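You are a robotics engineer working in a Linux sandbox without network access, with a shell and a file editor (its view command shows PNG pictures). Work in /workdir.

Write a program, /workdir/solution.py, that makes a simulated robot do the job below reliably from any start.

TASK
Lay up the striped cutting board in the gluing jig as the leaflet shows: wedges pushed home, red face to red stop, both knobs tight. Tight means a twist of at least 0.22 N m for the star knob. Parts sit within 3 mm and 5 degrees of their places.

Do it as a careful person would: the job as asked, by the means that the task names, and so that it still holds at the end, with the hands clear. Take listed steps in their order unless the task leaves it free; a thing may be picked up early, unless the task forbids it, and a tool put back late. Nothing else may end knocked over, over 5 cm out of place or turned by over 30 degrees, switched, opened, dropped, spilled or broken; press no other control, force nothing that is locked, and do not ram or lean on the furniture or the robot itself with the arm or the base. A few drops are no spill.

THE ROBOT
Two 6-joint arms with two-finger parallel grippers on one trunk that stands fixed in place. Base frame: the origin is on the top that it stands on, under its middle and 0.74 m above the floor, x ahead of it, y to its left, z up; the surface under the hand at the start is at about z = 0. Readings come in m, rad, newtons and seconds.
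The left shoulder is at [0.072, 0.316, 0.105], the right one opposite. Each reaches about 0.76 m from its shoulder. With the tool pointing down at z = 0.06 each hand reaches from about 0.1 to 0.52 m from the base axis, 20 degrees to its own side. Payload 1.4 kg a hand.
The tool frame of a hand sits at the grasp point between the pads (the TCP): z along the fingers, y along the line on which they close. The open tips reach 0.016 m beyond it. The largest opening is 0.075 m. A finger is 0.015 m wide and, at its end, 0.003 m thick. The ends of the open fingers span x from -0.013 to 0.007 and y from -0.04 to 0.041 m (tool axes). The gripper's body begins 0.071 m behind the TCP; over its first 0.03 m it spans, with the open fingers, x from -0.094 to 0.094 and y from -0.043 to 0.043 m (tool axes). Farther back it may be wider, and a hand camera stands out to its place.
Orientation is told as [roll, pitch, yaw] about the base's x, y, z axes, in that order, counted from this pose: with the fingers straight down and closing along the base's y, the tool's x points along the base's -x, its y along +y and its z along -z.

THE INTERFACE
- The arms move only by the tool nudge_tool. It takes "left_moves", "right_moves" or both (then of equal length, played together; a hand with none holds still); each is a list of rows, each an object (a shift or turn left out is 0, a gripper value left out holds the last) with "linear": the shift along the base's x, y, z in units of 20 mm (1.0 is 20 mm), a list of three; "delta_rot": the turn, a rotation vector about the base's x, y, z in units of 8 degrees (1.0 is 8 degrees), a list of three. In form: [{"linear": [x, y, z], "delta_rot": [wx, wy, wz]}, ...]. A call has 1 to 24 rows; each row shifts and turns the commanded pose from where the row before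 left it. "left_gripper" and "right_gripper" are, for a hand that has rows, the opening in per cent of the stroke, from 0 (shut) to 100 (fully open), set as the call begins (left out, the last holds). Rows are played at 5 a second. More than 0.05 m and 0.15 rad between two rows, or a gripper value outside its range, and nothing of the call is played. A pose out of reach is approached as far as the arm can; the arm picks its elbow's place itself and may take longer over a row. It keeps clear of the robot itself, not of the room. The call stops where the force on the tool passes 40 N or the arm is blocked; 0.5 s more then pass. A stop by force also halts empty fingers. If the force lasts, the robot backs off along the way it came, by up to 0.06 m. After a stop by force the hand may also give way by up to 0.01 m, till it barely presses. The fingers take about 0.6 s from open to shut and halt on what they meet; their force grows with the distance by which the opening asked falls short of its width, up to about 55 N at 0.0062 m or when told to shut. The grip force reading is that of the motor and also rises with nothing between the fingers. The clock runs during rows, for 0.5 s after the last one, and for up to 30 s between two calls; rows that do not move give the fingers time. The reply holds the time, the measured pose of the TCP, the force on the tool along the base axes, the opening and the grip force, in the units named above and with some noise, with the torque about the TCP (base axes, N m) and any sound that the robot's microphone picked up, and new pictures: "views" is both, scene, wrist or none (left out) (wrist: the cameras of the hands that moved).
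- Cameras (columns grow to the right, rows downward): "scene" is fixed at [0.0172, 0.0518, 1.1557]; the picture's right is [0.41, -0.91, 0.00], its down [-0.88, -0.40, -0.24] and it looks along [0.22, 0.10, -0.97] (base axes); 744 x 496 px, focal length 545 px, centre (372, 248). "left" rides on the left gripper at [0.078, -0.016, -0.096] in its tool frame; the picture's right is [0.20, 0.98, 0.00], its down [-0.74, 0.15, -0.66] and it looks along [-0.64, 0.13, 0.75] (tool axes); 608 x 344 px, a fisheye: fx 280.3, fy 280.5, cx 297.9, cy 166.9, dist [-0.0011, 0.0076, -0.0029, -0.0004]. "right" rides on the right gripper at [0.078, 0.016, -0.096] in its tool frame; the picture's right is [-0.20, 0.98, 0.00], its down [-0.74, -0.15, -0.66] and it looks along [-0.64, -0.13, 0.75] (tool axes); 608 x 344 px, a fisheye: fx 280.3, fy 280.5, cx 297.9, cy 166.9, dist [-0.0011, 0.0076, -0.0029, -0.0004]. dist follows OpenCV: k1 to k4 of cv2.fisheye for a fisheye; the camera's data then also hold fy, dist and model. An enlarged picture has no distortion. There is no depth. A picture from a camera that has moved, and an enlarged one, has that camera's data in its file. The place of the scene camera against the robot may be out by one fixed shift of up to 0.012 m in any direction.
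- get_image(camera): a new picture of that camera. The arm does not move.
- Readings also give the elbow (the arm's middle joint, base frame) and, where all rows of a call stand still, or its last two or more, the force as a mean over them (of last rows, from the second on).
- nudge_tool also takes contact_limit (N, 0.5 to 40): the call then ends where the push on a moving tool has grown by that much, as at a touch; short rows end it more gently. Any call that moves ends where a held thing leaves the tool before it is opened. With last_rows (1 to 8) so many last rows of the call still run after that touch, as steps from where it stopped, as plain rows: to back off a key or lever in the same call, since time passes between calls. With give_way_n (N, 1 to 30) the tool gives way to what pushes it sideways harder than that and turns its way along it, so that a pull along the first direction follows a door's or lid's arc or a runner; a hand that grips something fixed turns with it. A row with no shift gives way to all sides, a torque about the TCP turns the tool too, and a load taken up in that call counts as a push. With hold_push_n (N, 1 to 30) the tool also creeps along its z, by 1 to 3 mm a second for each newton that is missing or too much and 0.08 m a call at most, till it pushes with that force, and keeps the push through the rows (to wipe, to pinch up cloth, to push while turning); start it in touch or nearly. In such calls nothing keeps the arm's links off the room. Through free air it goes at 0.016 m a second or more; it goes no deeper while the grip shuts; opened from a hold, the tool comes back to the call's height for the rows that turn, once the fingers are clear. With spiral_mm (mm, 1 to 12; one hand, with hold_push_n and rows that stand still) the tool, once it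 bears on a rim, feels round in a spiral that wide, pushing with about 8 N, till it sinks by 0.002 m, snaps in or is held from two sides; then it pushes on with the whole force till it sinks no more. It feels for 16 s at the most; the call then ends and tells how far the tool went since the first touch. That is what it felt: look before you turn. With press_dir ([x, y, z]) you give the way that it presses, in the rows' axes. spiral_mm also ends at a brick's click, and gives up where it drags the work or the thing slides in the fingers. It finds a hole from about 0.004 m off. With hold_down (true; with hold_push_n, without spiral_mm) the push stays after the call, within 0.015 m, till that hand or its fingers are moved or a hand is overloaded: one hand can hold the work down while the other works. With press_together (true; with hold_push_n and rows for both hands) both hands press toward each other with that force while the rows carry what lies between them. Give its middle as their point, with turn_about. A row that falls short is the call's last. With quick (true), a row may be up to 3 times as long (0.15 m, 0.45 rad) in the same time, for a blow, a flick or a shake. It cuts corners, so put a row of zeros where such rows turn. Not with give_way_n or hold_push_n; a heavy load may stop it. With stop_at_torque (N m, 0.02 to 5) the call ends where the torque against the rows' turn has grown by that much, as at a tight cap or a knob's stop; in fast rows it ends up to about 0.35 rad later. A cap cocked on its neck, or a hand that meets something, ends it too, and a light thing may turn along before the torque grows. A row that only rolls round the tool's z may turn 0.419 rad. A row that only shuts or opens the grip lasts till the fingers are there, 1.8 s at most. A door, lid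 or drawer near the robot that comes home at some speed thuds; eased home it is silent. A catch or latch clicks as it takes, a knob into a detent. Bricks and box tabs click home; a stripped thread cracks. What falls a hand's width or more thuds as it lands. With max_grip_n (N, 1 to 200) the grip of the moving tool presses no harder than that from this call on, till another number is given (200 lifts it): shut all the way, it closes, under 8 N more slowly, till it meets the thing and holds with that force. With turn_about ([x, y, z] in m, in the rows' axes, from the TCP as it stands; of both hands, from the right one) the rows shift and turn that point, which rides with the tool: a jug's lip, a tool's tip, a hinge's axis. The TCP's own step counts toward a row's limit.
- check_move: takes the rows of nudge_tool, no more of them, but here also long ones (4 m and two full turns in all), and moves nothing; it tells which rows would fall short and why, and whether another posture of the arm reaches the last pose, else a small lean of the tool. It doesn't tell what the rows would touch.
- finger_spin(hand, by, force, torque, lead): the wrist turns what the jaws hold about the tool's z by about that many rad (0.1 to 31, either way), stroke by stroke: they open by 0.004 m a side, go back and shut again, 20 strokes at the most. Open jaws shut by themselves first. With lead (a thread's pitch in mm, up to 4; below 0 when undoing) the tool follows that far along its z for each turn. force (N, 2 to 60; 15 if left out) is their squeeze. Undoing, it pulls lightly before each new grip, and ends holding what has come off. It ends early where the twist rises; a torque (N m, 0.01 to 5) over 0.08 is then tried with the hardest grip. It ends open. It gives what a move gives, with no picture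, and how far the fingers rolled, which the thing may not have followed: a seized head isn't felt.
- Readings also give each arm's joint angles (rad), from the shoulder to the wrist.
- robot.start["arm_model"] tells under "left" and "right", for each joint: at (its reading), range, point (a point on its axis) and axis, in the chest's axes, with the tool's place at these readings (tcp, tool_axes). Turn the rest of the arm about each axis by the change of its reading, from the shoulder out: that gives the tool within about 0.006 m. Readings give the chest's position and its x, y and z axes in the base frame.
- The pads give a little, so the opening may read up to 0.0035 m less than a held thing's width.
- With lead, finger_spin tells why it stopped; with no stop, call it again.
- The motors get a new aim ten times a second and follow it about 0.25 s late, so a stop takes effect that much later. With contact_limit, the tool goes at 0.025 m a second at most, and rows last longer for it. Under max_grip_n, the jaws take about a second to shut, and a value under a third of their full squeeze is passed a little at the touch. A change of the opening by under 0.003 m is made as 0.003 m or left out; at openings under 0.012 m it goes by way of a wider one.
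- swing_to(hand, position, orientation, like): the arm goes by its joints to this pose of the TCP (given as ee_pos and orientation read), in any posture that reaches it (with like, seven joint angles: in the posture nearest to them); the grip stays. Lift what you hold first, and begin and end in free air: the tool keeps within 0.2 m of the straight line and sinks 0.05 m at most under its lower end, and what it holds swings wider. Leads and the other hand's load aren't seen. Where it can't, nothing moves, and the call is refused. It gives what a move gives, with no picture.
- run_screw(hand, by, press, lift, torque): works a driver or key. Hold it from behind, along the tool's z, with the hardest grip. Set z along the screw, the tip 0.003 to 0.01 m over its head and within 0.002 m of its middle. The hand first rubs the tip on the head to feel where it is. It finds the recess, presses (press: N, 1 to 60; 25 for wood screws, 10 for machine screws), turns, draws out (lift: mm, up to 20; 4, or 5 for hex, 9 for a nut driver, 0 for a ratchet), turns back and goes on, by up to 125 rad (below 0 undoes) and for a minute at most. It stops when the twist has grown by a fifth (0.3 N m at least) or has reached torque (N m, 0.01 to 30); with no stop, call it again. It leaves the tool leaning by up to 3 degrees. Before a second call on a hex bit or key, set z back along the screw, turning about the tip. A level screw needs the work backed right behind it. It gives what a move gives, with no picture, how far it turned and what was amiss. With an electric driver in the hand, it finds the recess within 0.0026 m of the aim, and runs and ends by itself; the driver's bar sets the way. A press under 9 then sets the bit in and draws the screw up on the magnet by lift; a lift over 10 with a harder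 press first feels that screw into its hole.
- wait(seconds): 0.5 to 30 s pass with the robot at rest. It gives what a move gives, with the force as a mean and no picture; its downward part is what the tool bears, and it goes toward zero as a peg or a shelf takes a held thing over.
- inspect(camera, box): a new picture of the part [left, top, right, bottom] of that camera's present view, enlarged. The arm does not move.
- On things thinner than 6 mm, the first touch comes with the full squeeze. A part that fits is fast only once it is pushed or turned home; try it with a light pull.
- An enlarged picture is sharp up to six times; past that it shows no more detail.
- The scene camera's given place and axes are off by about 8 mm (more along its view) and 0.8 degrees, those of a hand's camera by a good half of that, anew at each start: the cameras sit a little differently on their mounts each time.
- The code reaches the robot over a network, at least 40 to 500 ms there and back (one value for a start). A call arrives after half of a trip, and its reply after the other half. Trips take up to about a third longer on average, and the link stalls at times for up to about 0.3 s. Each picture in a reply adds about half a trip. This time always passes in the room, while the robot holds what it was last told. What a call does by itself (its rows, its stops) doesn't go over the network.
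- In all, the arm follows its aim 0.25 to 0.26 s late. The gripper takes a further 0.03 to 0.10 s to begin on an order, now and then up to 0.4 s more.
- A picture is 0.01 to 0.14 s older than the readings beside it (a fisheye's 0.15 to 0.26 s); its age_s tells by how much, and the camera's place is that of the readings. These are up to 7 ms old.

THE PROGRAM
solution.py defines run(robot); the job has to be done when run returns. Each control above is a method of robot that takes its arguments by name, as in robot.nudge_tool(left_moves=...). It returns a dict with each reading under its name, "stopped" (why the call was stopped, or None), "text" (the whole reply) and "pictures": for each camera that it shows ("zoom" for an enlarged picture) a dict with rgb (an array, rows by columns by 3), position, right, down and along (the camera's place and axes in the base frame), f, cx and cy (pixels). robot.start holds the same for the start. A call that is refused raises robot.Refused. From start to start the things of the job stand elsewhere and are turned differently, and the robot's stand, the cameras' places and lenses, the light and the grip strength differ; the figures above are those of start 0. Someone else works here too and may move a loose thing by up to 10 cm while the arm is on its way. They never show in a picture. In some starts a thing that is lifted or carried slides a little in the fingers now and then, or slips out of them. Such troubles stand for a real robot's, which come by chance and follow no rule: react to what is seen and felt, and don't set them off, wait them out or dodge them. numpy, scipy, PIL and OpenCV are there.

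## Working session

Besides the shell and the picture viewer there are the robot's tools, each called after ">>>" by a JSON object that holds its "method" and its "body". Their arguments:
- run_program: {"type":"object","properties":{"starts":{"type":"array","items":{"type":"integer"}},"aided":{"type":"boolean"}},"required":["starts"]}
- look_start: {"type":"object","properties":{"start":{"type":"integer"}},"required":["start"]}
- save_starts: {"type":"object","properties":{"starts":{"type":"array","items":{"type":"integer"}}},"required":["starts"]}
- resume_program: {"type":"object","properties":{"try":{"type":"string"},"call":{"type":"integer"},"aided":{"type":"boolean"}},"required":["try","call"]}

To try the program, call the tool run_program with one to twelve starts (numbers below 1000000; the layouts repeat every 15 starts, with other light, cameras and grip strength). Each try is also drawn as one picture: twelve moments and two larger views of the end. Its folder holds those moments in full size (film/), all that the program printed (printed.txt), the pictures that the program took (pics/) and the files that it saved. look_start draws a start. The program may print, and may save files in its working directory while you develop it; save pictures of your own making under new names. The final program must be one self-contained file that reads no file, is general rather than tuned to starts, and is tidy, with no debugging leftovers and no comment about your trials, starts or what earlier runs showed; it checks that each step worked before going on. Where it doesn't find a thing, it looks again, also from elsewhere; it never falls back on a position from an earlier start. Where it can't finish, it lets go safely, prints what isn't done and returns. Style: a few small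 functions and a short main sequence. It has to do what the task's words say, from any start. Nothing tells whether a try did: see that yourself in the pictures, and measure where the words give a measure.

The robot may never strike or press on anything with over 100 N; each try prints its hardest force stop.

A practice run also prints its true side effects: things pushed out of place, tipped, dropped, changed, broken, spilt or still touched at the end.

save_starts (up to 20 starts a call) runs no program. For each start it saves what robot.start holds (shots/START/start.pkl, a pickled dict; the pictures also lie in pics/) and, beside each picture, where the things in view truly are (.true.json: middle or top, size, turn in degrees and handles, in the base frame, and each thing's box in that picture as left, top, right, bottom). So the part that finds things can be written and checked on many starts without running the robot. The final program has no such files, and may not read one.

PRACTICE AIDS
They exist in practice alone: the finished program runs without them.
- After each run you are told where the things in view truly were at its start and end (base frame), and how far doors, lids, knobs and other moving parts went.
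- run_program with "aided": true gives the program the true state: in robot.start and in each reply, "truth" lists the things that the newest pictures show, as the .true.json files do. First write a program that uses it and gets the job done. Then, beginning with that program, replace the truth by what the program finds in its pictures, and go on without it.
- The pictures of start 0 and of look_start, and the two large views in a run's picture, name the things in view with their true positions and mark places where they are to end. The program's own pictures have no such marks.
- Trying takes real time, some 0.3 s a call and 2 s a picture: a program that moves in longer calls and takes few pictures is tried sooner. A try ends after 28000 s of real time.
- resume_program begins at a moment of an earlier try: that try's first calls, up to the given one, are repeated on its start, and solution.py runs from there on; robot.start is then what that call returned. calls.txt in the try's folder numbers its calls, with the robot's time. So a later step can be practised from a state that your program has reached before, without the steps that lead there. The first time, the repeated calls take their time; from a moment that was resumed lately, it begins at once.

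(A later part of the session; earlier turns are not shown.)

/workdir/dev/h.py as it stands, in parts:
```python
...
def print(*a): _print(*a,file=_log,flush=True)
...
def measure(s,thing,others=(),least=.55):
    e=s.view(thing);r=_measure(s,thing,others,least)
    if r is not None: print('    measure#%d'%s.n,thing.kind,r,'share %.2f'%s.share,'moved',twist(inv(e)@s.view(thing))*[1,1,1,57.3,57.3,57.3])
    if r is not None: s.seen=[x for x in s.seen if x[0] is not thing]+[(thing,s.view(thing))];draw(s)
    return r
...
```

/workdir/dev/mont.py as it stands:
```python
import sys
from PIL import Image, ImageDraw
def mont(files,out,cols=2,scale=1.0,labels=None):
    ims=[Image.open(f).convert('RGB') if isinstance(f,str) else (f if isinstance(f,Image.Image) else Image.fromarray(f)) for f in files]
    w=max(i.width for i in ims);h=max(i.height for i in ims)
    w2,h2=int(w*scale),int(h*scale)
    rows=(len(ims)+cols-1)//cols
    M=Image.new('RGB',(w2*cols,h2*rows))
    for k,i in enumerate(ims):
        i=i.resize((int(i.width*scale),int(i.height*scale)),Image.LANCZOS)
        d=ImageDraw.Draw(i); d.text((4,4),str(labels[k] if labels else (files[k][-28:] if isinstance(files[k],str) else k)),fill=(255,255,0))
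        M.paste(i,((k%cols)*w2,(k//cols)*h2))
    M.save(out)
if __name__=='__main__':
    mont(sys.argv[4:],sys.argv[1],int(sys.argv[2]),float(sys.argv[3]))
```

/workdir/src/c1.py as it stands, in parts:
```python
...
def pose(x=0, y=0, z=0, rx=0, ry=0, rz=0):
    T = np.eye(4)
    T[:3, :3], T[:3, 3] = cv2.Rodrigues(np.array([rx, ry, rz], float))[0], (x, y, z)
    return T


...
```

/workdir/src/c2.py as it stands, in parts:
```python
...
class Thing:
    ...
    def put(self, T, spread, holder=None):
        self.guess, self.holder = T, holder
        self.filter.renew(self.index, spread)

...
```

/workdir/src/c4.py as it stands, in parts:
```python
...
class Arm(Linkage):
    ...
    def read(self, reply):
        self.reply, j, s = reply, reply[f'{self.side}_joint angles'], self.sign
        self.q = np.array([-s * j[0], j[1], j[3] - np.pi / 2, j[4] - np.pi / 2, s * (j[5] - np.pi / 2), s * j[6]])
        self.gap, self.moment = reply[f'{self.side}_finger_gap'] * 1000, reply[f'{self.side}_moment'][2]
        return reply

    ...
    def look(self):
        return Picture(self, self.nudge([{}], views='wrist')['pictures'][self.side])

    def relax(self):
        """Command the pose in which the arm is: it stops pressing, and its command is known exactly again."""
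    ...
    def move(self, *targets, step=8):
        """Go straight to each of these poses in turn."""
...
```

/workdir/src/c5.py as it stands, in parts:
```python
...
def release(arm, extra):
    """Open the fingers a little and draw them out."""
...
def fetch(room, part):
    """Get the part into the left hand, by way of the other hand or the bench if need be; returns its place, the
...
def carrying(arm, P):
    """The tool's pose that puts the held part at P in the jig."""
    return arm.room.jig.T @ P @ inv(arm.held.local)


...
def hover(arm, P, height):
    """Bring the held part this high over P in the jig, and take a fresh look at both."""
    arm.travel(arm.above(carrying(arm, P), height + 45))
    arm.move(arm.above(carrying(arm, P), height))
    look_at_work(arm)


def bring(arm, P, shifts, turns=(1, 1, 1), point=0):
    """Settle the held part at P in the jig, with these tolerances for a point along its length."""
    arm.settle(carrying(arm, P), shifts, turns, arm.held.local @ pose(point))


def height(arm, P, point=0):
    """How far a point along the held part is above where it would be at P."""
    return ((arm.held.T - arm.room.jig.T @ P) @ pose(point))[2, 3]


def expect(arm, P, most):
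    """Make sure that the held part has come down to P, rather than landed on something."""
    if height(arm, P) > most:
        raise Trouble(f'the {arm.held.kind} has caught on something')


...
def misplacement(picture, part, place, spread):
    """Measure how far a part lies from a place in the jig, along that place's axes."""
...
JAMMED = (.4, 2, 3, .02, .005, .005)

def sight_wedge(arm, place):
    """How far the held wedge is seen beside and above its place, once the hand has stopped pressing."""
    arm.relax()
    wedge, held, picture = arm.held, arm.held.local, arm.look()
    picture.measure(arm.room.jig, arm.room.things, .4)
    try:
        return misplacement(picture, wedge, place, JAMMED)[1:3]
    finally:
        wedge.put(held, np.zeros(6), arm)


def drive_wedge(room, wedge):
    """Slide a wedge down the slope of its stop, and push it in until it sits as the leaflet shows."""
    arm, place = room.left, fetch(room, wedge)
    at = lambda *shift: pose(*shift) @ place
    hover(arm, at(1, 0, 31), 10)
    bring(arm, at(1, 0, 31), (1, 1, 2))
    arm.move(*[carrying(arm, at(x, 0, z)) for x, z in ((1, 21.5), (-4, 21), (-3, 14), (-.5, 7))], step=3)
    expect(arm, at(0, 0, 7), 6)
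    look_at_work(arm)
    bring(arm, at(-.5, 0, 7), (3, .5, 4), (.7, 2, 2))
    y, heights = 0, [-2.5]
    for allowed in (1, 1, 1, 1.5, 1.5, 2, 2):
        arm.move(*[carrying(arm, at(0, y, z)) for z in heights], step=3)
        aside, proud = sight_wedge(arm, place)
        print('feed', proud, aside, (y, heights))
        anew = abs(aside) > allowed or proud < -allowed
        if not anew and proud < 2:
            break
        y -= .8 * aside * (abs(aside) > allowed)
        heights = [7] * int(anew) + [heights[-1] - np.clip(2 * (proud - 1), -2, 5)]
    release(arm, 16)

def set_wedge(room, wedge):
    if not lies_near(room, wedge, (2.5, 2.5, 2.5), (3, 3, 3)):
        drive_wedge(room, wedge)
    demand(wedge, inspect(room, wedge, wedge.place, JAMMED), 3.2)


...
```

```bash
cd /workdir && ls runs/040_start235/o3[789]* runs/040_start235/o40* runs/040_start235/o41*; sed -n 965,998p runs/040_start235/log.txt | cut -c1-200; sed -n 1031,1060p runs/040_start235/log.txt | cut -c1-200;  grep -a -B28 "feed 5.1601" runs/040_start226/log.txt | cut -c1-200
```

```text
runs/040_start235/o373.png
runs/040_start235/o377.png
runs/040_start235/o380.png
runs/040_start235/o391.png
runs/040_start235/o394.png
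runs/040_start235/o397.png
runs/040_start235/o400.png
runs/040_start235/o403.png
runs/040_start235/o410.png
runs/040_start235/o414.png
runs/040_start235/o416.png
    measure#373 wedge True share 1.00 moved [ 0.53  1.19  1.25  0.04 -0.45 -0.04]
< check_hold cpu 0.1 [-1.89 -1.15 56.05 -0.03 -9.55  0.04]
< pick cpu 1.4 
> hover left  
  #374 798.6 swing {'hand': 'left'} [0.2974, -0.0789, 0.1415] F [0.0, -0.1, -0.2] gap 0.0293 
  #375 802.0 nudge {'left_moves': 13} [0.2792, 0.1554, 0.1721] F [1.8, -1.7, 0.9] gap 0.0293 
  #376 804.3 nudge {'left_moves': 8} [0.2813, 0.1538, 0.1271] F [3.0, -1.8, 1.4] gap 0.0293 
    miss [ 0.55 -0.84  0.39] [0.08 0.15 0.27] dq [-0.07  0.35 -0.44  0.28  0.03  0.33]
> check_hold left
  #377 805.2 nudge {'left_moves': 1, 'views': 'wrist'} [0.2813, 0.1538, 0.127] F [3.5, -1.4, 1.0] gap 0.0293 
    measure#377 wedge True share 0.91 moved [-0.38  0.12  0.45  0.73 -0.54  0.01]
< check_hold cpu 0.1 [-0.99 -0.56 55.62 -0.76 -9.02  0.09]
    measure#377 jig True share 0.96 moved [ 0.15 -0.14  0.82 -0.23 -0.13  0.07]
< hover cpu 0.4 
  #378 807.1 nudge {'left_moves': 4} [0.2808, 0.1547, 0.1161] F [2.8, -2.9, 0.6] gap 0.0293 
    miss [-0.29 -0.65 -0.6 ] [0.08 0.11 0.05] dq [-0.15  0.15 -0.02  0.01  0.04  0.19]
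    settled 1 [-0.4  -0.57 -0.6   0.08  0.11  0.05]
  #379 810.7 nudge {'left_moves': 14} [0.2807, 0.1549, 0.0925] F [-0.8, 0.7, 2.1] gap 0.0293 
    miss [ 0.77 -0.68 -0.25] [ 0.08 -0.04  0.17] dq [-0.09  0.23 -0.18 -0.03  0.13  0.24]
> check_hold left
  #380 811.6 nudge {'left_moves': 1, 'views': 'wrist'} [0.2807, 0.155, 0.0924] F [-1.2, -0.4, 1.1] gap 0.0293 
    measure#380 wedge True share 0.97 moved [ 0.9   0.2   3.61  0.21 -3.23  0.08]
< check_hold cpu 0.1 [ 1.04 -0.57 52.05 -0.98 -5.78  0.04]
    measure#380 jig True share 0.97 moved [-0.39 -0.22 -0.52 -0.12  0.04  0.01]
  #381 813.7 nudge {'left_moves': 5} [0.2835, 0.1544, 0.0893] F [-4.2, 1.1, -1.8] gap 0.0293 
    miss [ 1.24 -1.43  0.41] [ 0.2  -0.5  -0.04] dq [-0.36  0.06 -0.21 -0.19  0.45  0.28]
  #382 815.0 nudge {'left_moves': 3} [0.2836, 0.1546, 0.0893] F [-2.2, -1.3, 0.0] gap 0.0293 
  #383 816.3 nudge {'left_moves': 3} [0.2835, 0.1546, 0.0893] F [-0.3, 0.2, -0.5] gap 0.0293 
  #384 817.6 nudge {'left_moves': 3} [0.2833, 0.1544, 0.0893] F [2.5, -1.9, 0.6] gap 0.0293 
  #385 818.9 nudge {'left_moves': 3} [0.2833, 0.1546, 0.0893] F [4.4, -3.0, 1.4] gap 0.0293 
  #386 820.2 nudge {'left_moves': 3} [0.2828, 0.1545, 0.0893] F [4.9, -2.2, 2.3] gap 0.0293 
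  #387 821.6 nudge {'left_moves': 3} [0.2826, 0.1548, 0.0893] F [4.3, -2.7, 1.6] gap 0.0293 
  #388 822.9 nudge {'left_moves': 3} [0.2822, 0.1554, 0.0892] F [4.1, -3.5, 0.3] gap 0.0293 
    settled 8 [ 1.33 -0.29  0.39 -0.45 -0.9  -0.03]
  #401 847.2 nudge {'left_moves': 16} [0.2836, 0.1562, 0.082] F [-0.8, -1.9, 18.6] gap 0.0293 
    miss [ 1.11 -4.36 21.49] [-1.35 -1.79 -0.15] dq [-0.45 -2.42 -2.49  2.68 -0.29  0.34]
  #402 848.1 swing {'hand': 'left'} [0.2833, 0.1554, 0.0825] F [-0.3, 0.4, 2.5] gap 0.0293 
  #403 849.1 nudge {'left_moves': 1, 'views': 'wrist'} [0.2833, 0.1554, 0.0826] F [-1.0, 0.4, 1.2] gap 0.0293 
    measure#403 jig True share 0.97 moved [-0.1  -0.14 -0.03 -0.    0.01 -0.02]
    measure#403 wedge True share 0.84 moved [-0.08 -1.38  0.85 -1.05 -0.03  0.05]
    OFF wedge [-0.08 -1.38  0.85 -1.05 -0.03  0.05] None
feed 0.8454027166072073 -1.3803887417259233 (np.float64(4.780926151066081), [7, np.float64(-20.999636886180397)])
> release left 
  #404 851.4 nudge {'left_moves': 5, 'left_gripper': 60.4} [0.2834, 0.1556, 0.0826] F [-0.6, -0.2, 0.9] gap 0.0452 
  #405 852.3 swing {'hand': 'left'} [0.2832, 0.1554, 0.0826] F [-0.5, -0.5, -0.1] gap 0.0452 
  #406 855.4 nudge {'left_moves': 12} [0.2826, 0.1566, 0.1728] F [-2.9, 1.6, -2.7] gap 0.0452 
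    miss [-0.01  0.21  0.34] [-0.1 -0.2  0. ] dq [ 0.03 -0.22  0.15 -0.16  0.01 -0.03]
  #407 857.3 nudge {'left_moves': 5, 'left_gripper': 100.0} [0.2818, 0.1565, 0.1732] F [-3.8, 1.1, -3.1] gap 0.0751 
< release cpu 0.0 
> inspect  wedge  
  #408 858.3 swing {'hand': 'left'} [0.2819, 0.1565, 0.1732] F [-1.1, 0.6, 0.5] gap 0.0751 
  #409 860.1 nudge {'left_moves': 5} [0.2596, 0.1581, 0.1627] F [1.6, 1.2, 1.8] gap 0.0751 
  #410 861.0 nudge {'left_moves': 1, 'views': 'wrist'} [0.2595, 0.1581, 0.1627] F [0.7, 0.4, 0.7] gap 0.0751 
    measure#410 jig True share 0.97 moved [-0.11 -2.38 -0.71  0.02  0.1  -0.34]
    measure#410 wedge True share 0.98 moved [ 0.04 -1.48 -1.46 -1.09 -0.05  0.03]
    OFF wedge [ 0.04 -1.47 -1.45 -1.09 -0.05  0.03] None
< inspect cpu 0.3 
=== checkpoint c8 call 410
=== fit caul
> pick  caul
> approach  caul
  #411 863.6 nudge {'left_moves': 5, 'left_gripper': 100.0} [0.2593, 0.1581, 0.1625] F [1.3, 0.9, 2.7] gap 0.0751 
  #412 864.5 swing {'hand': 'left'} [0.2598, 0.1583, 0.1625] F [-0.2, -0.1, -0.3] gap 0.0751 
  #413 868.1 nudge {'left_moves': 14} [0.4309, 0.0052, 0.1099] F [-5.3, 4.6, -1.7] gap 0.0751 
< check_hold cpu 0.1 [-0.11 -0.32 56.56 -1.14 -9.91  0.09]
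    measure#340 jig True share 0.93 moved [ 0.63  0.72  0.43 -0.18 -0.05  0.24]
< hover cpu 0.4 
  #341 826.8 nudge {'left_moves': 4} [0.2798, 0.2566, 0.1163] F [2.0, -1.5, 0.6] gap 0.0293 
    miss [-2.15 -2.69 -0.32] [ 0.14  0.28 -0.17] dq [-0.77 -0.07  0.13  0.25  0.17  0.58]
  #342 828.3 nudge {'left_moves': 3} [0.2805, 0.2595, 0.1162] F [1.1, -1.7, 0.5] gap 0.0293 
  #343 829.9 nudge {'left_moves': 3} [0.2811, 0.2605, 0.1163] F [0.1, -2.1, 0.1] gap 0.0293 
  #344 831.5 nudge {'left_moves': 3} [0.2812, 0.2605, 0.1163] F [-1.2, -0.4, 0.5] gap 0.0293 
  #345 833.0 nudge {'left_moves': 3} [0.2814, 0.2605, 0.1163] F [-1.2, -0.8, -0.7] gap 0.0293 
  #346 834.7 nudge {'left_moves': 3} [0.2812, 0.2597, 0.1163] F [-0.7, 0.2, -0.5] gap 0.0293 
    settled 6 [-0.05  0.59  0.2  -0.02 -0.03 -0.09]
  #347 838.5 nudge {'left_moves': 14} [0.2801, 0.2592, 0.0931] F [-0.7, 0.9, 1.7] gap 0.0293 
    miss [ 0.09 -0.22  0.98] [-0.1  -0.24 -0.09] dq [-0.01 -0.24 -0.02  0.   -0.07 -0.06]
> check_hold left
  #348 839.7 nudge {'left_moves': 1, 'views': 'wrist'} [0.2801, 0.2592, 0.093] F [0.5, 1.1, 2.4] gap 0.0293 
    measure#348 wedge True share 0.86 moved [ 0.02 -0.16  3.9   0.16 -2.76  0.06]
< check_hold cpu 0.1 [ 2.4  -0.02 52.61 -1.31 -7.14  0.07]
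    measure#348 jig True share 0.95 moved [-0.41 -1.64  0.35 -0.13  0.01 -0.18]
  #349 842.0 nudge {'left_moves': 4} [0.2826, 0.2579, 0.0896] F [-2.2, 0.0, -3.5] gap 0.0293 
    miss [ 0.42 -0.27  1.  ] [-0.09 -0.57  0.17] dq [-0.03 -0.48  0.18 -0.28  0.03  0.21]
    settled 1 [ 0.95 -0.35  0.98 -0.08 -0.57  0.17]
  #350 844.2 nudge {'left_moves': 6} [0.2832, 0.2576, 0.0871] F [1.6, -0.3, 8.5] gap 0.0293 
    miss [ 0.42 -0.82  7.61] [-0.09 -0.57  0.06] dq [-0.16 -0.71 -1.13  1.26  0.04  0.22]
  #351 845.4 swing {'hand': 'left'} [0.2832, 0.2577, 0.0872] F [-0.6, -1.4, 0.9] gap 0.0293 
  #352 846.5 nudge {'left_moves': 1, 'views': 'wrist'} [0.2832, 0.2577, 0.0873] F [-0.5, 0.2, 0.7] gap 0.0293 
    measure#352 jig True share 0.95 moved [ 0.06  1.53 -0.33  0.11  0.03  0.14]
    measure#352 wedge True share 0.94 moved [ 0.21 -1.51  5.16 -0.09  0.   -0.01]
    OFF wedge [ 0.2  -1.5   5.16 -0.09  0.   -0.01] None
feed 5.160160141723438 -1.5038999800087254 (0, [-2.5])
```

```bash
cd /workdir && python3 dev/mont.py dev/m1.png 2 1.2 runs/040_start235/o377.png runs/040_start235/o380.png runs/040_start235/o391.png runs/040_start235/o403.png && for r in runs/040_* runs/039_*; do echo "== $r"; grep -a -A0 -E "check_hold cpu|OFF wedge|=== fit" $r/log.txt | awk '/=== fit wedge/{f=1} /=== fit caul/{f=0} f' | cut -c1-80 | sed 's/< check_hold cpu [0-9.]*/H/; s/    OFF wedge/O/; s/None//; s/=== fit wedge/\n/' | awk '{printf "%s ", $0} END{print ""}' | sed 's/  */ /g' | python3 -c "
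import sys,re
for l in sys.stdin:
    print(' '.join(k+('%.1f/%.0f'%(v[2],v[4]) if k=='H' else '%.1f'%v[2]) for k,s in re.findall(r'([HO]) \[([^\]]*)\]',l) for v in [list(map(float,s.split()))]))
"; done
```

```text
== runs/040_start226
H56.6/-10 H56.6/-10 H52.6/-7 O5.2 O3.3 O2.6 O0.7 O-0.1 H58.9/-32 H59.0/-32 H55.5/0 H55.6/0 H55.5/0 O0.1 O-0.0
== runs/040_start227
H57.5/0 H57.6/-1 H57.1/0 H57.5/0 H57.8/1 O1.1 O-0.1 H57.2/-9 H57.0/-9 H59.9/0 H60.1/0 H59.5/0 O0.7 O-0.4
== runs/040_start230
H59.2/1 H58.0/1 H58.8/1 O1.6 O-0.1 H57.6/-1 H57.5/-1 H57.7/-10 H57.9/-9 H57.2/-9 O0.7 O-0.4
== runs/040_start231
H57.1/0 H57.0/0 H56.7/0 O0.3 O-0.4 H57.9/-1 H57.8/-1 H58.8/1 H58.8/1 H58.7/1 O1.6 O-0.4 O-0.7
== runs/040_start232
H59.6/-0 H59.7/-1 H60.1/0 H60.4/0 H60.0/-0 O-0.3 O-0.3 H56.7/-0 H56.6/-1 H60.5/0 H60.3/0 H60.2/0 O0.9 O1.8 O-0.2
== runs/040_start235
H59.1/1 H59.2/1 H59.8/1 O1.5 O-0.1 H57.5/1 H57.4/1 H56.0/-10 H55.6/-9 H52.0/-6 O5.8 O5.5 O3.6 O2.8 O0.8 O-1.4
== runs/040_start237
H59.6/0 H59.4/1 H55.8/-0 H55.7/0 H55.2/0 O1.2 O-0.2 H72.3/-52 H72.3/-52 H54.7/-9 H52.2/-10 H51.9/-9 O0.3 O-0.5
== runs/040_start239
H60.3/1 H60.3/1 H59.7/1 O0.8 O-0.4 H58.2/1 H57.9/2 H56.0/-8 H55.9/-8 H55.5/-8 O0.5 O-0.1
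== runs/039_start210
H57.4/1 H57.1/1 H57.0/0 H57.3/0 H56.4/1 O0.1 O-0.2 H57.3/-0 H57.3/-0 H60.0/1 H60.5/0 H59.6/1 O0.1 O-0.7
== runs/039_start211
H56.5/-9 H55.8/-11 H55.8/-11 O0.7 O-0.1 H54.4/-31 H54.5/-31 H59.0/-9 H58.9/-9 H55.9/-7 O4.6 O3.5 O1.6 O-0.1 O-1.6
== runs/039_start213
H59.0/1 H59.0/1 H59.0/1 O0.8 O-0.2 H62.1/-3 H66.0/-5 H74.1/0 H60.3/1 H60.7/1 H59.8/1 O0.3 O-0.8
== runs/039_start214
H57.6/-0 H57.1/-1 H56.1/-9 H53.2/-10 H51.3/-7 O3.5 O1.7 O-1.1 O-1.0 H56.7/0 H56.7/-0 H58.9/0 H58.5/1 H59.0/1 O-0.7 O-0.8
== runs/039_start217
H60.9/0 H60.6/0 H58.9/1 H58.9/1 H59.2/1 O0.1 O-0.1 H56.5/-1 H56.7/-1 H58.2/1 H58.4/1 H58.5/1 O-0.2 O0.2
== runs/039_start218
H61.8/0 H61.8/1 H61.9/1 O0.6 O-0.0 H57.5/0 H57.4/-0 H56.9/0 H56.5/1 H56.3/1 O0.5 O-0.4
== runs/039_start219
H58.7/-0 H61.6/-0 H59.4/-9 H58.8/-9 H56.7/-7 O4.2 O2.5 O-0.1 O-0.9 H57.6/-1 H59.9/-0 H55.9/-9 H56.7/-12 H55.1/-11 O5.7 O0.3 O-1.5
== runs/039_start221
H59.2/-0 H58.7/0 H61.2/0 H61.0/1 H61.3/1 O0.6 O0.1 H57.8/-35 H57.9/-36 H59.6/0 H59.5/0 H60.1/1 O0.6 O-0.5
== runs/039_start223
H62.9/-10 H62.2/-10 H59.4/-8 O0.9 O0.5 H59.0/0 H59.0/0 H56.7/-9 H56.2/-10 H55.5/-8 O0.5 O-0.7
== runs/039_start224
H59.5/1 H59.6/1 H59.5/1 O2.0 O-0.2 O-0.7 H55.4/0 H54.6/0 H58.1/1 H58.2/1 H58.5/2 O1.0 O-0.3
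```

View /workdir/dev/m1.png

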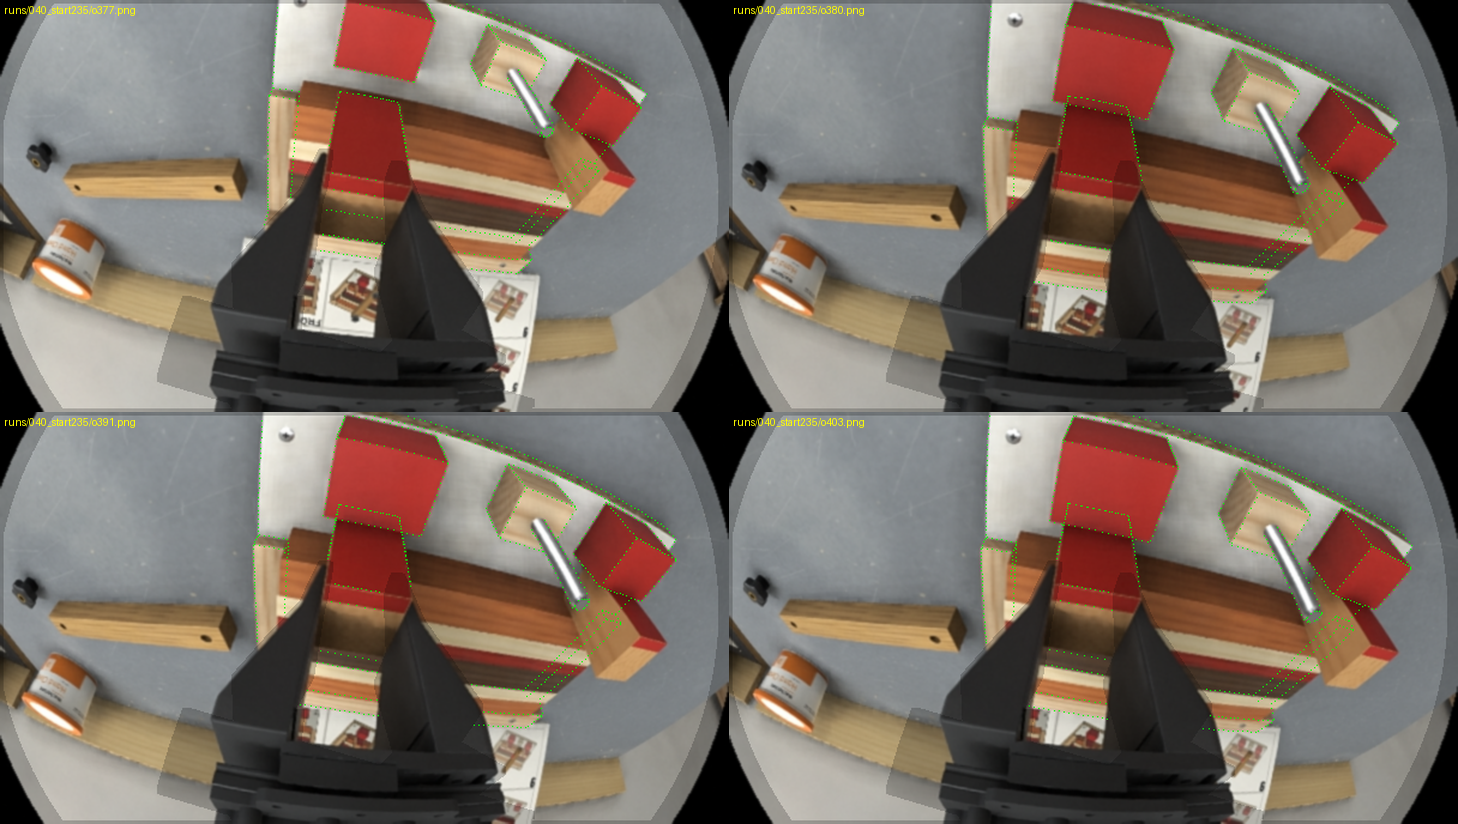

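```bash
cd /workdir && python3 - <<'E'
s=open('src/c5.py').read()
a=s.index('def sight_wedge'); b=s.index('def set_wedge')
new='''def sight_wedge(arm, place):
    """How far beside its place the held wedge is seen, once the hand has stopped pressing."""
    arm.relax()
    wedge, held, picture = arm.held, arm.held.local, arm.look()
    picture.measure(arm.room.jig, arm.room.things, .4)
    try:
        return misplacement(picture, wedge, place, JAMMED)[1]
    finally:
        wedge.put(held, np.zeros(6), arm)


def drive_wedge(room, wedge):
    """Slide a wedge down the slope of its stop and push it home; ease it and push again if it sits to one side."""
    arm, place, y = room.left, fetch(room, wedge), 0
    at = lambda *shift: pose(*shift) @ place
    hover(arm, at(1, 0, 31), 10)
    bring(arm, at(1, 0, 31), (1, 1, 2))
    arm.move(*[carrying(arm, at(x, 0, z)) for x, z in ((1, 21.5), (-4, 21), (-3, 14), (-.5, 9))], step=3)
    expect(arm, at(0, 0, 9), 5)
    for allowed in (.8, .8, 1.1, 1.4, 1.4):
        bring(arm, at(-.5, y, 9), (3, .5, 3), (.7, 2, 2))
        arm.move(carrying(arm, at(0, y, -2)), step=3)
        aside = sight_wedge(arm, place)
        print('feed', aside, y, height(arm, place))
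        if abs(aside) < allowed:
            break
        y -= .7 * aside
    release(arm, 16)


'''
open('src/c5.py','w').write(s[:a]+new+s[b:])
E
for r in 230 231 232 239; do echo "== $r"; grep -a -B9 "Mishap" runs/040_start$r/log.txt | grep -a -v "^feed" | cut -c1-170; done
```

```text
== 230
    miss [-2.92  0.47 -5.23] [0.45 0.82 0.14] dq [-0.11  0.39  0.49  0.01 -0.24  0.29]
  #415 970.4 nudge {'left_moves': 1, 'views': 'wrist'} [0.3842, -0.0319, 0.0464] F [-2.1, 1.8, -0.3] gap 0.0749 
    measure#415 tub True share 0.69 moved [-2.32 -0.21  6.65 -0.1   0.63 -0.03]
    measure#415 knob False share 0.31 moved [ 0. -0.  0.  0.  0.  0.]
    measure#415 knob False share 0.45 moved [ 0. -0.  0.  0.  0.  0.]
    measure#415 caul False share 0.48 moved [ 0. -0.  0.  0.  0.  0.]
     seek #415 caul 0.74 [424.03 -81.21  12.5 ] -51 tilt 0
    measure#415 caul False share 0.48 moved [0. 0. 0. 0. 0. 0.]
     fail #415 caul 0.00 [424.03 -81.21  12.5 ] -51 tilt 0
Mishap: the caul is gone.
--
    miss [-1.96  0.13 -3.07] [0.01 0.8  0.17] dq [-0.01  0.23 -0.05  0.47 -0.2   0.37]
> check_hold left
  #530 1234.8 nudge {'left_moves': 1, 'views': 'wrist'} [0.5693, 0.0133, 0.0934] F [8.5, -4.5, 1.5] gap 0.0386 
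    measure#530 knob False share 0.34 moved [ 0. -0.  0.  0.  0.  0.]
    measure#530 knob False share 0.41 moved [ 0. -0.  0.  0.  0.  0.]
    measure#530 knob False share 0.33 moved [ 0. -0.  0.  0.  0.  0.]
    measure#530 knob False share 0.44 moved [ 0. -0.  0.  0.  0.  0.]
    measure#530 knob False share 0.34 moved [ 0. -0.  0.  0.  0.  0.]
    measure#530 knob False share 0.44 moved [ 0. -0.  0.  0.  0.  0.]
Mishap: the knob is not in the hand as it should be.
--
    miss [-0.99  0.24 -4.95] [ 0.18  0.42 -0.07] dq [-0.01  0.14  0.73 -0.43 -0.13 -0.01]
> check_hold left
  #576 1356.6 nudge {'left_moves': 1, 'views': 'wrist'} [0.4885, -0.0011, 0.095] F [-6.1, 3.3, -2.8] gap 0.037 
    measure#576 knob False share 0.52 moved [0. 0. 0. 0. 0. 0.]
    measure#576 knob False share 0.46 moved [0. 0. 0. 0. 0. 0.]
    measure#576 knob False share 0.53 moved [0. 0. 0. 0. 0. 0.]
    measure#576 knob False share 0.43 moved [0. 0. 0. 0. 0. 0.]
    measure#576 knob False share 0.52 moved [0. 0. 0. 0. 0. 0.]
    measure#576 knob False share 0.45 moved [0. 0. 0. 0. 0. 0.]
Mishap: the knob is not in the hand as it should be.
== 231
    measure#383 knob True share 0.98 moved [ 0.21 -0.34 -0.04 -0.05  0.05  0.04]
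    measure#383 caul True share 0.96 moved [-0.02  0.17 -0.14 -0.04 -0.04  0.26]
  #384 803.6 nudge {'left_moves': 10} [0.3717, 0.0074, 0.0531] F [0.1, -0.2, 2.5] gap 0.075 
    miss [-1.78  0.54 -0.81] [-0.05  0.26 -0.12] dq [-0.05 -0.29  0.67 -0.25 -0.22 -0.08]
  #385 804.6 nudge {'left_moves': 1, 'views': 'wrist'} [0.3716, 0.0074, 0.053] F [0.4, 1.0, 2.0] gap 0.075 
    measure#385 tub True share 0.83 moved [ 2.28  0.85  0.8   0.03 -0.   -0.2 ]
    measure#385 knob True share 0.81 moved [-0.76  0.26 -1.24  0.2  -0.02 -0.05]
    measure#385 knob True share 0.93 moved [ 0.06 -0.21  0.01 -0.01  0.02  0.09]
    measure#385 caul False share 0.02 moved [0. 0. 0. 0. 0. 0.]
Mishap: the caul is gone.
== 232
    miss [0.52 1.03 1.62] [ 0.41 -0.28  0.08] dq [ 0.   -0.21 -0.27  0.09  0.33  0.06]
> check_hold left
  #487 1128.0 nudge {'left_moves': 1, 'views': 'wrist'} [0.3374, 0.2752, 0.1361] F [0.6, -1.5, 1.7] gap 0.038 
    measure#487 knob False share 0.50 moved [ 0.  0. -0.  0.  0.  0.]
    measure#487 knob False share 0.52 moved [ 0.  0. -0.  0.  0.  0.]
    measure#487 knob False share 0.50 moved [ 0.  0. -0.  0.  0.  0.]
    measure#487 knob False share 0.52 moved [ 0.  0. -0.  0.  0.  0.]
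    measure#487 knob False share 0.52 moved [ 0.  0. -0.  0.  0.  0.]
    measure#487 knob False share 0.52 moved [ 0.  0. -0.  0.  0.  0.]
Mishap: the knob is not in the hand as it should be.
--
    miss [ 1.16 -1.7   8.54] [-0.85 -0.83 -0.59] dq [ 0.09 -0.29 -1.17  0.58 -0.72 -0.64]
  #680 1499.0 nudge {'left_moves': 4} [0.4767, 0.1289, 0.1265] F [-7.3, 2.6, -2.0] gap 0.038 
    miss [-1.02  1.08 -0.58] [-0.28  0.45  0.1 ] dq [ 0.24  0.03  0.15  0.23 -0.39 -0.12]
  #681 1500.5 nudge {'left_moves': 3} [0.4784, 0.128, 0.1274] F [-7.4, 2.3, -3.6] gap 0.038 
    settled 2 [-0.24 -0.04  0.19  0.45  0.24  0.04]
  #682 1503.1 nudge {'left_moves': 9} [0.4793, 0.1277, 0.1229] F [5.5, -0.2, 6.4] gap 0.038 
    miss [ 1.54 -0.72  8.03] [-0.69 -0.77  0.02] dq [ 0.13 -0.41 -0.92  0.41 -0.5  -0.06]
Mishap: the knob does not go over its stud.
== 239
    settled 4 [-0.95 -0.49 -1.98  0.21  0.06 -0.24]
  #222 456.2 nudge {'left_moves': 7} [0.224, -0.1087, 0.0216] F [2.0, -5.3, 1.3] gap 0.0461 
    miss [-1.72  3.41 -7.49] [1.23 0.33 0.25] dq [-0.08  0.63  0.81 -0.16  0.12  0.32]
  #223 457.4 nudge {'left_moves': 3} [0.2237, -0.1082, 0.0214] F [-1.5, 4.2, -0.7] gap 0.0461 
  #224 458.6 nudge {'left_moves': 3} [0.2239, -0.1092, 0.0214] F [-1.9, 7.9, -0.6] gap 0.0461 
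    settled 2 [ 3.11 -1.84  7.35  0.46  1.36 -0.26]
  #225 460.8 nudge {'left_moves': 5, 'left_gripper': 0.0} [0.2239, -0.1105, 0.0216] F [-1.3, 4.0, -0.2] gap 0.0173 
  #226 463.9 nudge {'left_moves': 11} [0.2269, -0.1127, 0.1169] F [0.9, -1.8, 0.6] gap 0.0 stopped in row 11 (left hand): the held thing left the tool; the commanded pose
     TEXT ['stopped in row 11 (left hand): the held thing left the tool; the commanded pose is now the measured one']
Mishap: the maple has slipped out.
--
  #344 723.2 nudge {'left_moves': 3} [0.3695, 0.5967, 0.0527] F [-3.3, -3.7, -1.2] gap 0.0559 
  #345 724.4 nudge {'left_moves': 3} [0.3701, 0.5963, 0.0544] F [-2.4, -1.3, -0.3] gap 0.0559 
    settled 3 [ 0.14  0.29  0.39 -0.39 -0.05 -0.36]
  #346 726.2 nudge {'left_moves': 6} [0.3694, 0.5968, 0.0305] F [0.0, -0.6, 1.6] gap 0.0559 
    miss [-0.76  0.14 -0.18] [0.27 0.17 0.25] dq [-0.01 -0.23  0.38 -0.24  0.31  0.26]
    settled 0 [-0.21  0.75  0.18 -0.15 -0.28 -0.25]
  #347 728.0 nudge {'left_moves': 5, 'left_gripper': 0.0} [0.3695, 0.5964, 0.0301] F [-2.4, -2.5, 3.6] gap 0.0275 
  #348 729.9 nudge {'left_moves': 12} [0.371, 0.5969, 0.0732] F [-0.1, 0.4, -2.2] gap 0.0 stopped in row 6 (left hand): the held thing left the tool; the commanded pose i
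     TEXT ['stopped in row 6 (left hand): the held thing left the tool; the commanded pose is now the measured one']
Mishap: the cherry has slipped out.
--
    miss [ 3.32 -2.66 11.32] [-1.09 -1.32  0.34] dq [-0.03  0.03 -2.32  0.59  0.46  0.29]
> check_hold left
  #590 1177.0 nudge {'left_moves': 1, 'views': 'wrist'} [0.3681, -0.1616, 0.1264] F [3.8, -5.2, 0.6] gap 0.0379 
    measure#590 knob False share 0.52 moved [-0. -0.  0.  0.  0.  0.]
    measure#590 knob False share 0.54 moved [-0. -0.  0.  0.  0.  0.]
    measure#590 knob False share 0.48 moved [-0. -0.  0.  0.  0.  0.]
    measure#590 knob False share 0.56 moved [-0. -0.  0.  0.  0.  0.]
    measure#590 knob False share 0.50 moved [-0. -0.  0.  0.  0.  0.]
    measure#590 knob False share 0.54 moved [-0. -0.  0.  0.  0.  0.]
Mishap: the knob is not in the hand as it should be.
```

```bash
cd /workdir && python3 dev/mont.py dev/m1.png 3 1 runs/040_start230/o415.png runs/040_start230/o530.png runs/040_start230/o576.png runs/040_start231/o385.png runs/040_start232/o487.png runs/040_start239/o590.png; grep -a -n -E "^===|check_hold cpu|measure#.* (jig|knob)|^> (hover|pick|put_down)|Mishap" runs/040_start232/log.txt | awk '/=== fit knob/{f=1} f' | head -120 | cut -c1-140
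```

```text
1220:=== fit knob
1221:> pick  knob
1228:    measure#473 knob True share 1.00 moved [-0.54  0.12 -0.55  0.04  0.   -0.67]
1234:    measure#476 knob True share 0.96 moved [-0.67 -0.31 -0.85 -0.04  0.11 -0.85]
1249:    measure#483 knob False share 0.60 moved [ 0. -0.  0.  0.  0.  0.]
1250:    measure#483 knob False share 0.65 moved [ 0. -0.  0.  0.  0.  0.]
1251:    measure#483 knob False share 0.62 moved [ 0. -0.  0.  0.  0.  0.]
1252:    measure#483 knob False share 0.65 moved [ 0. -0.  0.  0.  0.  0.]
1253:    measure#483 knob True share 0.55 moved [-1.49 -0.52  2.44  0.43  0.1  -0.03]
1254:< check_hold cpu 0.3 [ 5.53  0.68 21.65 -0.43 19.9  -0.04]
1256:> hover left  
1263:    measure#487 knob False share 0.50 moved [ 0.  0. -0.  0.  0.  0.]
1264:    measure#487 knob False share 0.52 moved [ 0.  0. -0.  0.  0.  0.]
1265:    measure#487 knob False share 0.50 moved [ 0.  0. -0.  0.  0.  0.]
1266:    measure#487 knob False share 0.52 moved [ 0.  0. -0.  0.  0.  0.]
1267:    measure#487 knob False share 0.52 moved [ 0.  0. -0.  0.  0.  0.]
1268:    measure#487 knob False share 0.52 moved [ 0.  0. -0.  0.  0.  0.]
1269:Mishap: the knob is not in the hand as it should be.
1277:> put_down left
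1287:    measure#498 knob False share 0.55 moved [ 0.  0. -0.  0.  0.  0.]
1288:    measure#498 knob False share 0.55 moved [ 0.  0. -0.  0.  0.  0.]
1289:    measure#498 knob False share 0.53 moved [ 0.  0. -0.  0.  0.  0.]
1290:    measure#498 knob False share 0.57 moved [ 0.  0. -0.  0.  0.  0.]
1291:    measure#498 knob False share 0.53 moved [ 0.  0. -0.  0.  0.  0.]
1292:    measure#498 knob True share 0.55 moved [ 1.02  0.08 -1.2   0.1  -1.4  -0.11]
1293:< check_hold cpu 0.3 [ 5.07  0.65 22.72 -0.56 21.3   0.05]
1294:    measure#498 jig True share 0.82 moved [ 0.49  0.05  0.28  0.03 -0.01 -0.03]
1311:    measure#507 jig True share 0.96 moved [-1.37  0.54 -0.88 -0.07  0.14  0.16]
1312:    measure#507 knob False share 0.14 moved [ 0. -0. -0.  0.  0.  0.]
1313:    measure#507 knob False share 0.26 moved [-0.  0.  0.  0.  0.  0.]
1314:    measure#507 knob False share 0.26 moved [-0.  0. -0.  0.  0.  0.]
1325:    measure#516 jig True share 0.97 moved [ 2.13 -1.09  1.82  0.04 -0.33 -0.17]
1326:    measure#510 knob True share 0.56 moved [-0.71 -0.28  0.93  2.67  1.82 -1.63]
1327:    measure#513 knob False share 0.50 moved [ 0.12 -0.09 -0.06  0.01  0.02 -0.01]
1328:    measure#516 knob True share 0.65 moved [ 1.86  0.72 -0.3   0.88 -0.79  0.87]
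1330:    measure#510 knob True share 0.57 moved [ 0.15  1.51  1.43  5.38  1.74 -1.14]
1331:    measure#513 knob True share 0.57 moved [-0.4  -0.27 -0.11  0.04 -0.14  0.14]
1332:    measure#516 knob True share 0.67 moved [-1.73  0.5  -1.19 -0.71  0.37  0.45]
1334:    measure#510 knob False share 0.53 moved [ 1.11  0.41  0.28 -0.03  0.2  -0.03]
1335:    measure#513 knob False share 0.53 moved [ 0.01  0.    0.   -0.    0.   -0.  ]
1336:    measure#516 knob True share 0.71 moved [-1.94  2.19 -0.05  4.73  3.23  2.38]
1338:    measure#510 knob True share 0.63 moved [ 2.95 -1.42 -0.14 -6.16 -4.21  1.49]
1339:    measure#513 knob False share 0.53 moved [-0.55  0.4   0.33 -0.08 -0.09 -0.03]
1340:    measure#516 knob False share 0.52 moved [-0.09  0.04  0.03 -0.01 -0.01 -0.  ]
1342:    measure#510 knob True share 0.66 moved [-1.6  -0.13 -0.04  1.12  0.44 -0.98]
1343:    measure#513 knob False share 0.51 moved [ 0.35 -0.08  0.12  0.02  0.05 -0.02]
1344:    measure#516 knob False share 0.50 moved [ 0.05 -0.    0.01  0.    0.01 -0.  ]
1346:    measure#510 knob True share 0.57 moved [-0.5  -1.02  0.79 -2.7   0.68 -2.18]
1347:    measure#513 knob True share 0.55 moved [ 0.23 -0.09 -0.04  0.34  0.32  0.18]
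1348:    measure#516 knob True share 0.73 moved [ 0.31 -1.85 -1.21  0.1  -0.58  0.55]
1350:    measure#510 knob True share 0.98 moved [ 0.29 -1.21 -2.23 -2.78 -4.78 -1.24]
1351:    measure#513 knob True share 0.96 moved [ 1.09 -1.39  0.17  0.49  0.1  -0.1 ]
1352:    measure#516 knob True share 0.94 moved [2.02 0.48 0.24 0.54 0.54 0.02]
1354:    measure#510 knob True share 0.96 moved [ 0.09  0.01 -2.18  4.76 -4.28  0.51]
1355:    measure#513 knob True share 0.96 moved [ 1.94  0.29  0.18  0.22  0.51 -0.2 ]
1356:    measure#516 knob True share 0.94 moved [ 0.57  2.25  0.22 -0.16  0.78  0.01]
1358:    measure#510 knob True share 0.55 moved [0.19 1.46 1.62 5.22 0.98 0.88]
1359:    measure#513 knob False share 0.52 moved [-0.08 -0.11 -0.12  0.02 -0.02  0.  ]
1360:    measure#516 knob True share 0.69 moved [-2.49  0.51 -1.69 -1.35  0.91  0.82]
1362:    measure#510 knob True share 0.56 moved [-1.08 -0.66  1.18  0.5   1.57 -3.51]
1363:    measure#513 knob True share 0.57 moved [-0.11  0.9   0.69 -0.11  0.    0.41]
1364:    measure#516 knob True share 0.62 moved [ 1.78 -0.25 -0.85  0.5  -0.3   0.43]
1366:    measure#510 knob True share 0.67 moved [ 2.48 -1.75  0.37 -6.98 -3.6   1.11]
1367:    measure#513 knob False share 0.53 moved [-0.49  0.45  0.3  -0.09 -0.08 -0.02]
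1368:    measure#516 knob False share 0.50 moved [-0.08  0.04  0.03 -0.01 -0.01 -0.  ]
1370:    measure#510 knob True share 0.98 moved [-1.63 -2.57 -2.15  0.08  6.18  0.76]
1371:    measure#513 knob True share 0.96 moved [ 0.97  1.25 -0.18 -0.74  0.62 -0.4 ]
1372:    measure#516 knob True share 0.94 moved [-1.47  1.53  0.04 -0.76  0.28  0.03]
1374:    measure#510 knob True share 0.96 moved [-1.04  2.07 -2.06  3.95  5.24  0.05]
1375:    measure#513 knob True share 0.96 moved [-1.57 -0.02 -0.08 -0.21 -0.49 -0.12]
1376:    measure#516 knob True share 0.96 moved [-0.76 -1.93  0.08  0.21 -0.72  0.07]
1378:    measure#510 knob True share 0.55 moved [ 2.06 -0.53  1.19 -1.78 -3.22 -3.34]
1379:    measure#513 knob False share 0.52 moved [-0.3   0.14 -0.17 -0.03 -0.06  0.  ]
1380:    measure#516 knob True share 0.73 moved [-0.82  1.39 -0.55  0.07  1.05  0.67]
1382:    measure#510 knob True share 0.57 moved [-0.04  1.91  2.03  6.98  3.05  0.53]
1383:    measure#513 knob True share 0.55 moved [-0.63 -0.03 -0.36  0.02 -0.09  0.23]
1384:    measure#516 knob True share 0.56 moved [-1.4   0.6  -1.19 -0.52  0.26  0.41]
1386:    measure#510 knob False share 0.54 moved [ 0.95 -0.73  0.26  0.15  0.12 -0.06]
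1387:    measure#513 knob False share 0.49 moved [ 0.01 -0.    0.    0.    0.   -0.  ]
1388:    measure#516 knob True share 0.76 moved [0.15 3.04 0.5  2.41 6.25 0.02]
1390:    measure#510 knob False share 0.54 moved [-0.93  0.72  0.33 -0.15 -0.13 -0.03]
1391:    measure#513 knob False share 0.48 moved [-0.01  0.    0.   -0.   -0.   -0.  ]
1392:    measure#516 knob True share 0.75 moved [-1.54 -3.24  0.51 -4.72  1.53  2.92]
1394:    measure#510 knob False share 0.53 moved [-1.09 -0.45  0.32  0.04 -0.2  -0.02]
1395:    measure#513 knob False share 0.48 moved [-0.01 -0.01  0.    0.   -0.   -0.  ]
1396:    measure#516 knob True share 0.71 moved [ 2.18 -3.48 -0.88 -7.81 -2.64  5.25]
1398:    measure#510 knob False share 0.54 moved [ 1.09  0.43  0.35 -0.04  0.2  -0.01]
1399:    measure#513 knob False share 0.48 moved [ 0.01  0.01  0.   -0.    0.   -0.  ]
1400:    measure#516 knob True share 0.69 moved [-1.7   3.74 -1.22  9.28  1.61  4.75]
1402:    measure#510 knob True share 0.98 moved [ 0.65 -1.78 -2.33 -3.61 -5.22  2.82]
1403:    measure#513 knob True share 0.96 moved [ 1.1  -1.38  0.17  0.4   0.11  0.03]
1404:    measure#516 knob True share 0.94 moved [1.97 0.46 0.23 0.52 0.54 0.01]
1406:    measure#510 knob True share 0.55 moved [ 0.07 -1.51  1.79 -5.94 -3.9  -3.49]
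1407:    measure#513 knob True share 0.57 moved [ 0.55  0.12 -0.24 -0.09  0.14  0.16]
1408:    measure#516 knob False share 0.52 moved [-0.24 -0.06  0.04  0.01 -0.04  0.01]
1410:    measure#510 knob True share 0.66 moved [-0.87  1.02  0.88  6.2  -2.95  0.78]
1411:    measure#513 knob False share 0.51 moved [ 0.26 -0.3   0.14  0.05  0.04 -0.01]
1412:    measure#516 knob False share 0.50 moved [ 0.05 -0.03  0.01  0.01  0.01 -0.  ]
1414:    measure#510 knob False share 0.54 moved [ 0.09  1.17  0.32 -0.19  0.05 -0.03]
1415:    measure#513 knob True share 0.61 moved [-3.54 -3.52  2.12 -2.61  6.1   4.57]
1416:    measure#516 knob True share 0.69 moved [-0.47  2.91 -1.92 -0.34  0.28 -0.02]
1418:    measure#510 knob True share 0.56 moved [ 1.66  0.62  1.17  2.88 -3.49 -0.83]
1419:    measure#513 knob False share 0.54 moved [-0.14 -0.01 -0.09 -0.   -0.03  0.01]
1420:    measure#516 knob True share 0.69 moved [-0.8   1.96 -1.08  0.03  1.21  0.66]
1422:    measure#510 knob True share 0.98 moved [-1.31 -1.79 -1.44  1.19 -0.31  0.27]
1423:    measure#513 knob True share 0.96 moved [ 0.86  1.96  0.21 -0.44  0.4  -0.17]
1424:    measure#516 knob True share 0.94 moved [-1.83  1.7   0.21 -0.69  0.32  0.09]
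1426:> pick  knob
1432:    measure#520 jig True share 0.83 moved [ 0.41  0.82  0.93  0.05 -0.11  0.01]
1433:    measure#520 knob True share 0.78 moved [-1.32 -0.12 -0.66 -0.07 -0.   -1.43]
1437:    measure#522 jig True share 0.92 moved [ 0.34 -1.81  1.13 -0.08 -0.11 -0.19]
1438:    measure#522 knob True share 0.72 moved [ 0.42  0.2  -0.96 -0.15  0.01 -0.43]
1452:    measure#528 knob True share 0.93 moved [ 1.12  0.51 -1.42 -0.38  0.24  0.35]
1453:< check_hold cpu 0.1 [-1.24 -0.67 24.66  0.38 -0.24 -0.34]
1455:> hover left  
1462:    measure#532 knob True share 0.93 moved [-0.04  0.03  0.16  0.02 -0.3   0.22]
1463:< check_hold cpu 0.2 [-1.07 -0.69 24.51  0.36  0.06 -0.56]
1464:    measure#532 jig True share 0.92 moved [ 1.   -0.56  0.17  0.05 -0.07 -0.17]
1487:    measure#545 jig True share 0.95 moved [-0.51  1.13 -0.07  0.01  0.02  0.15]
1488:    measure#545 knob True share 0.82 moved [ 1.17  0.58  2.97 -0.07  0.21  0.91]
```

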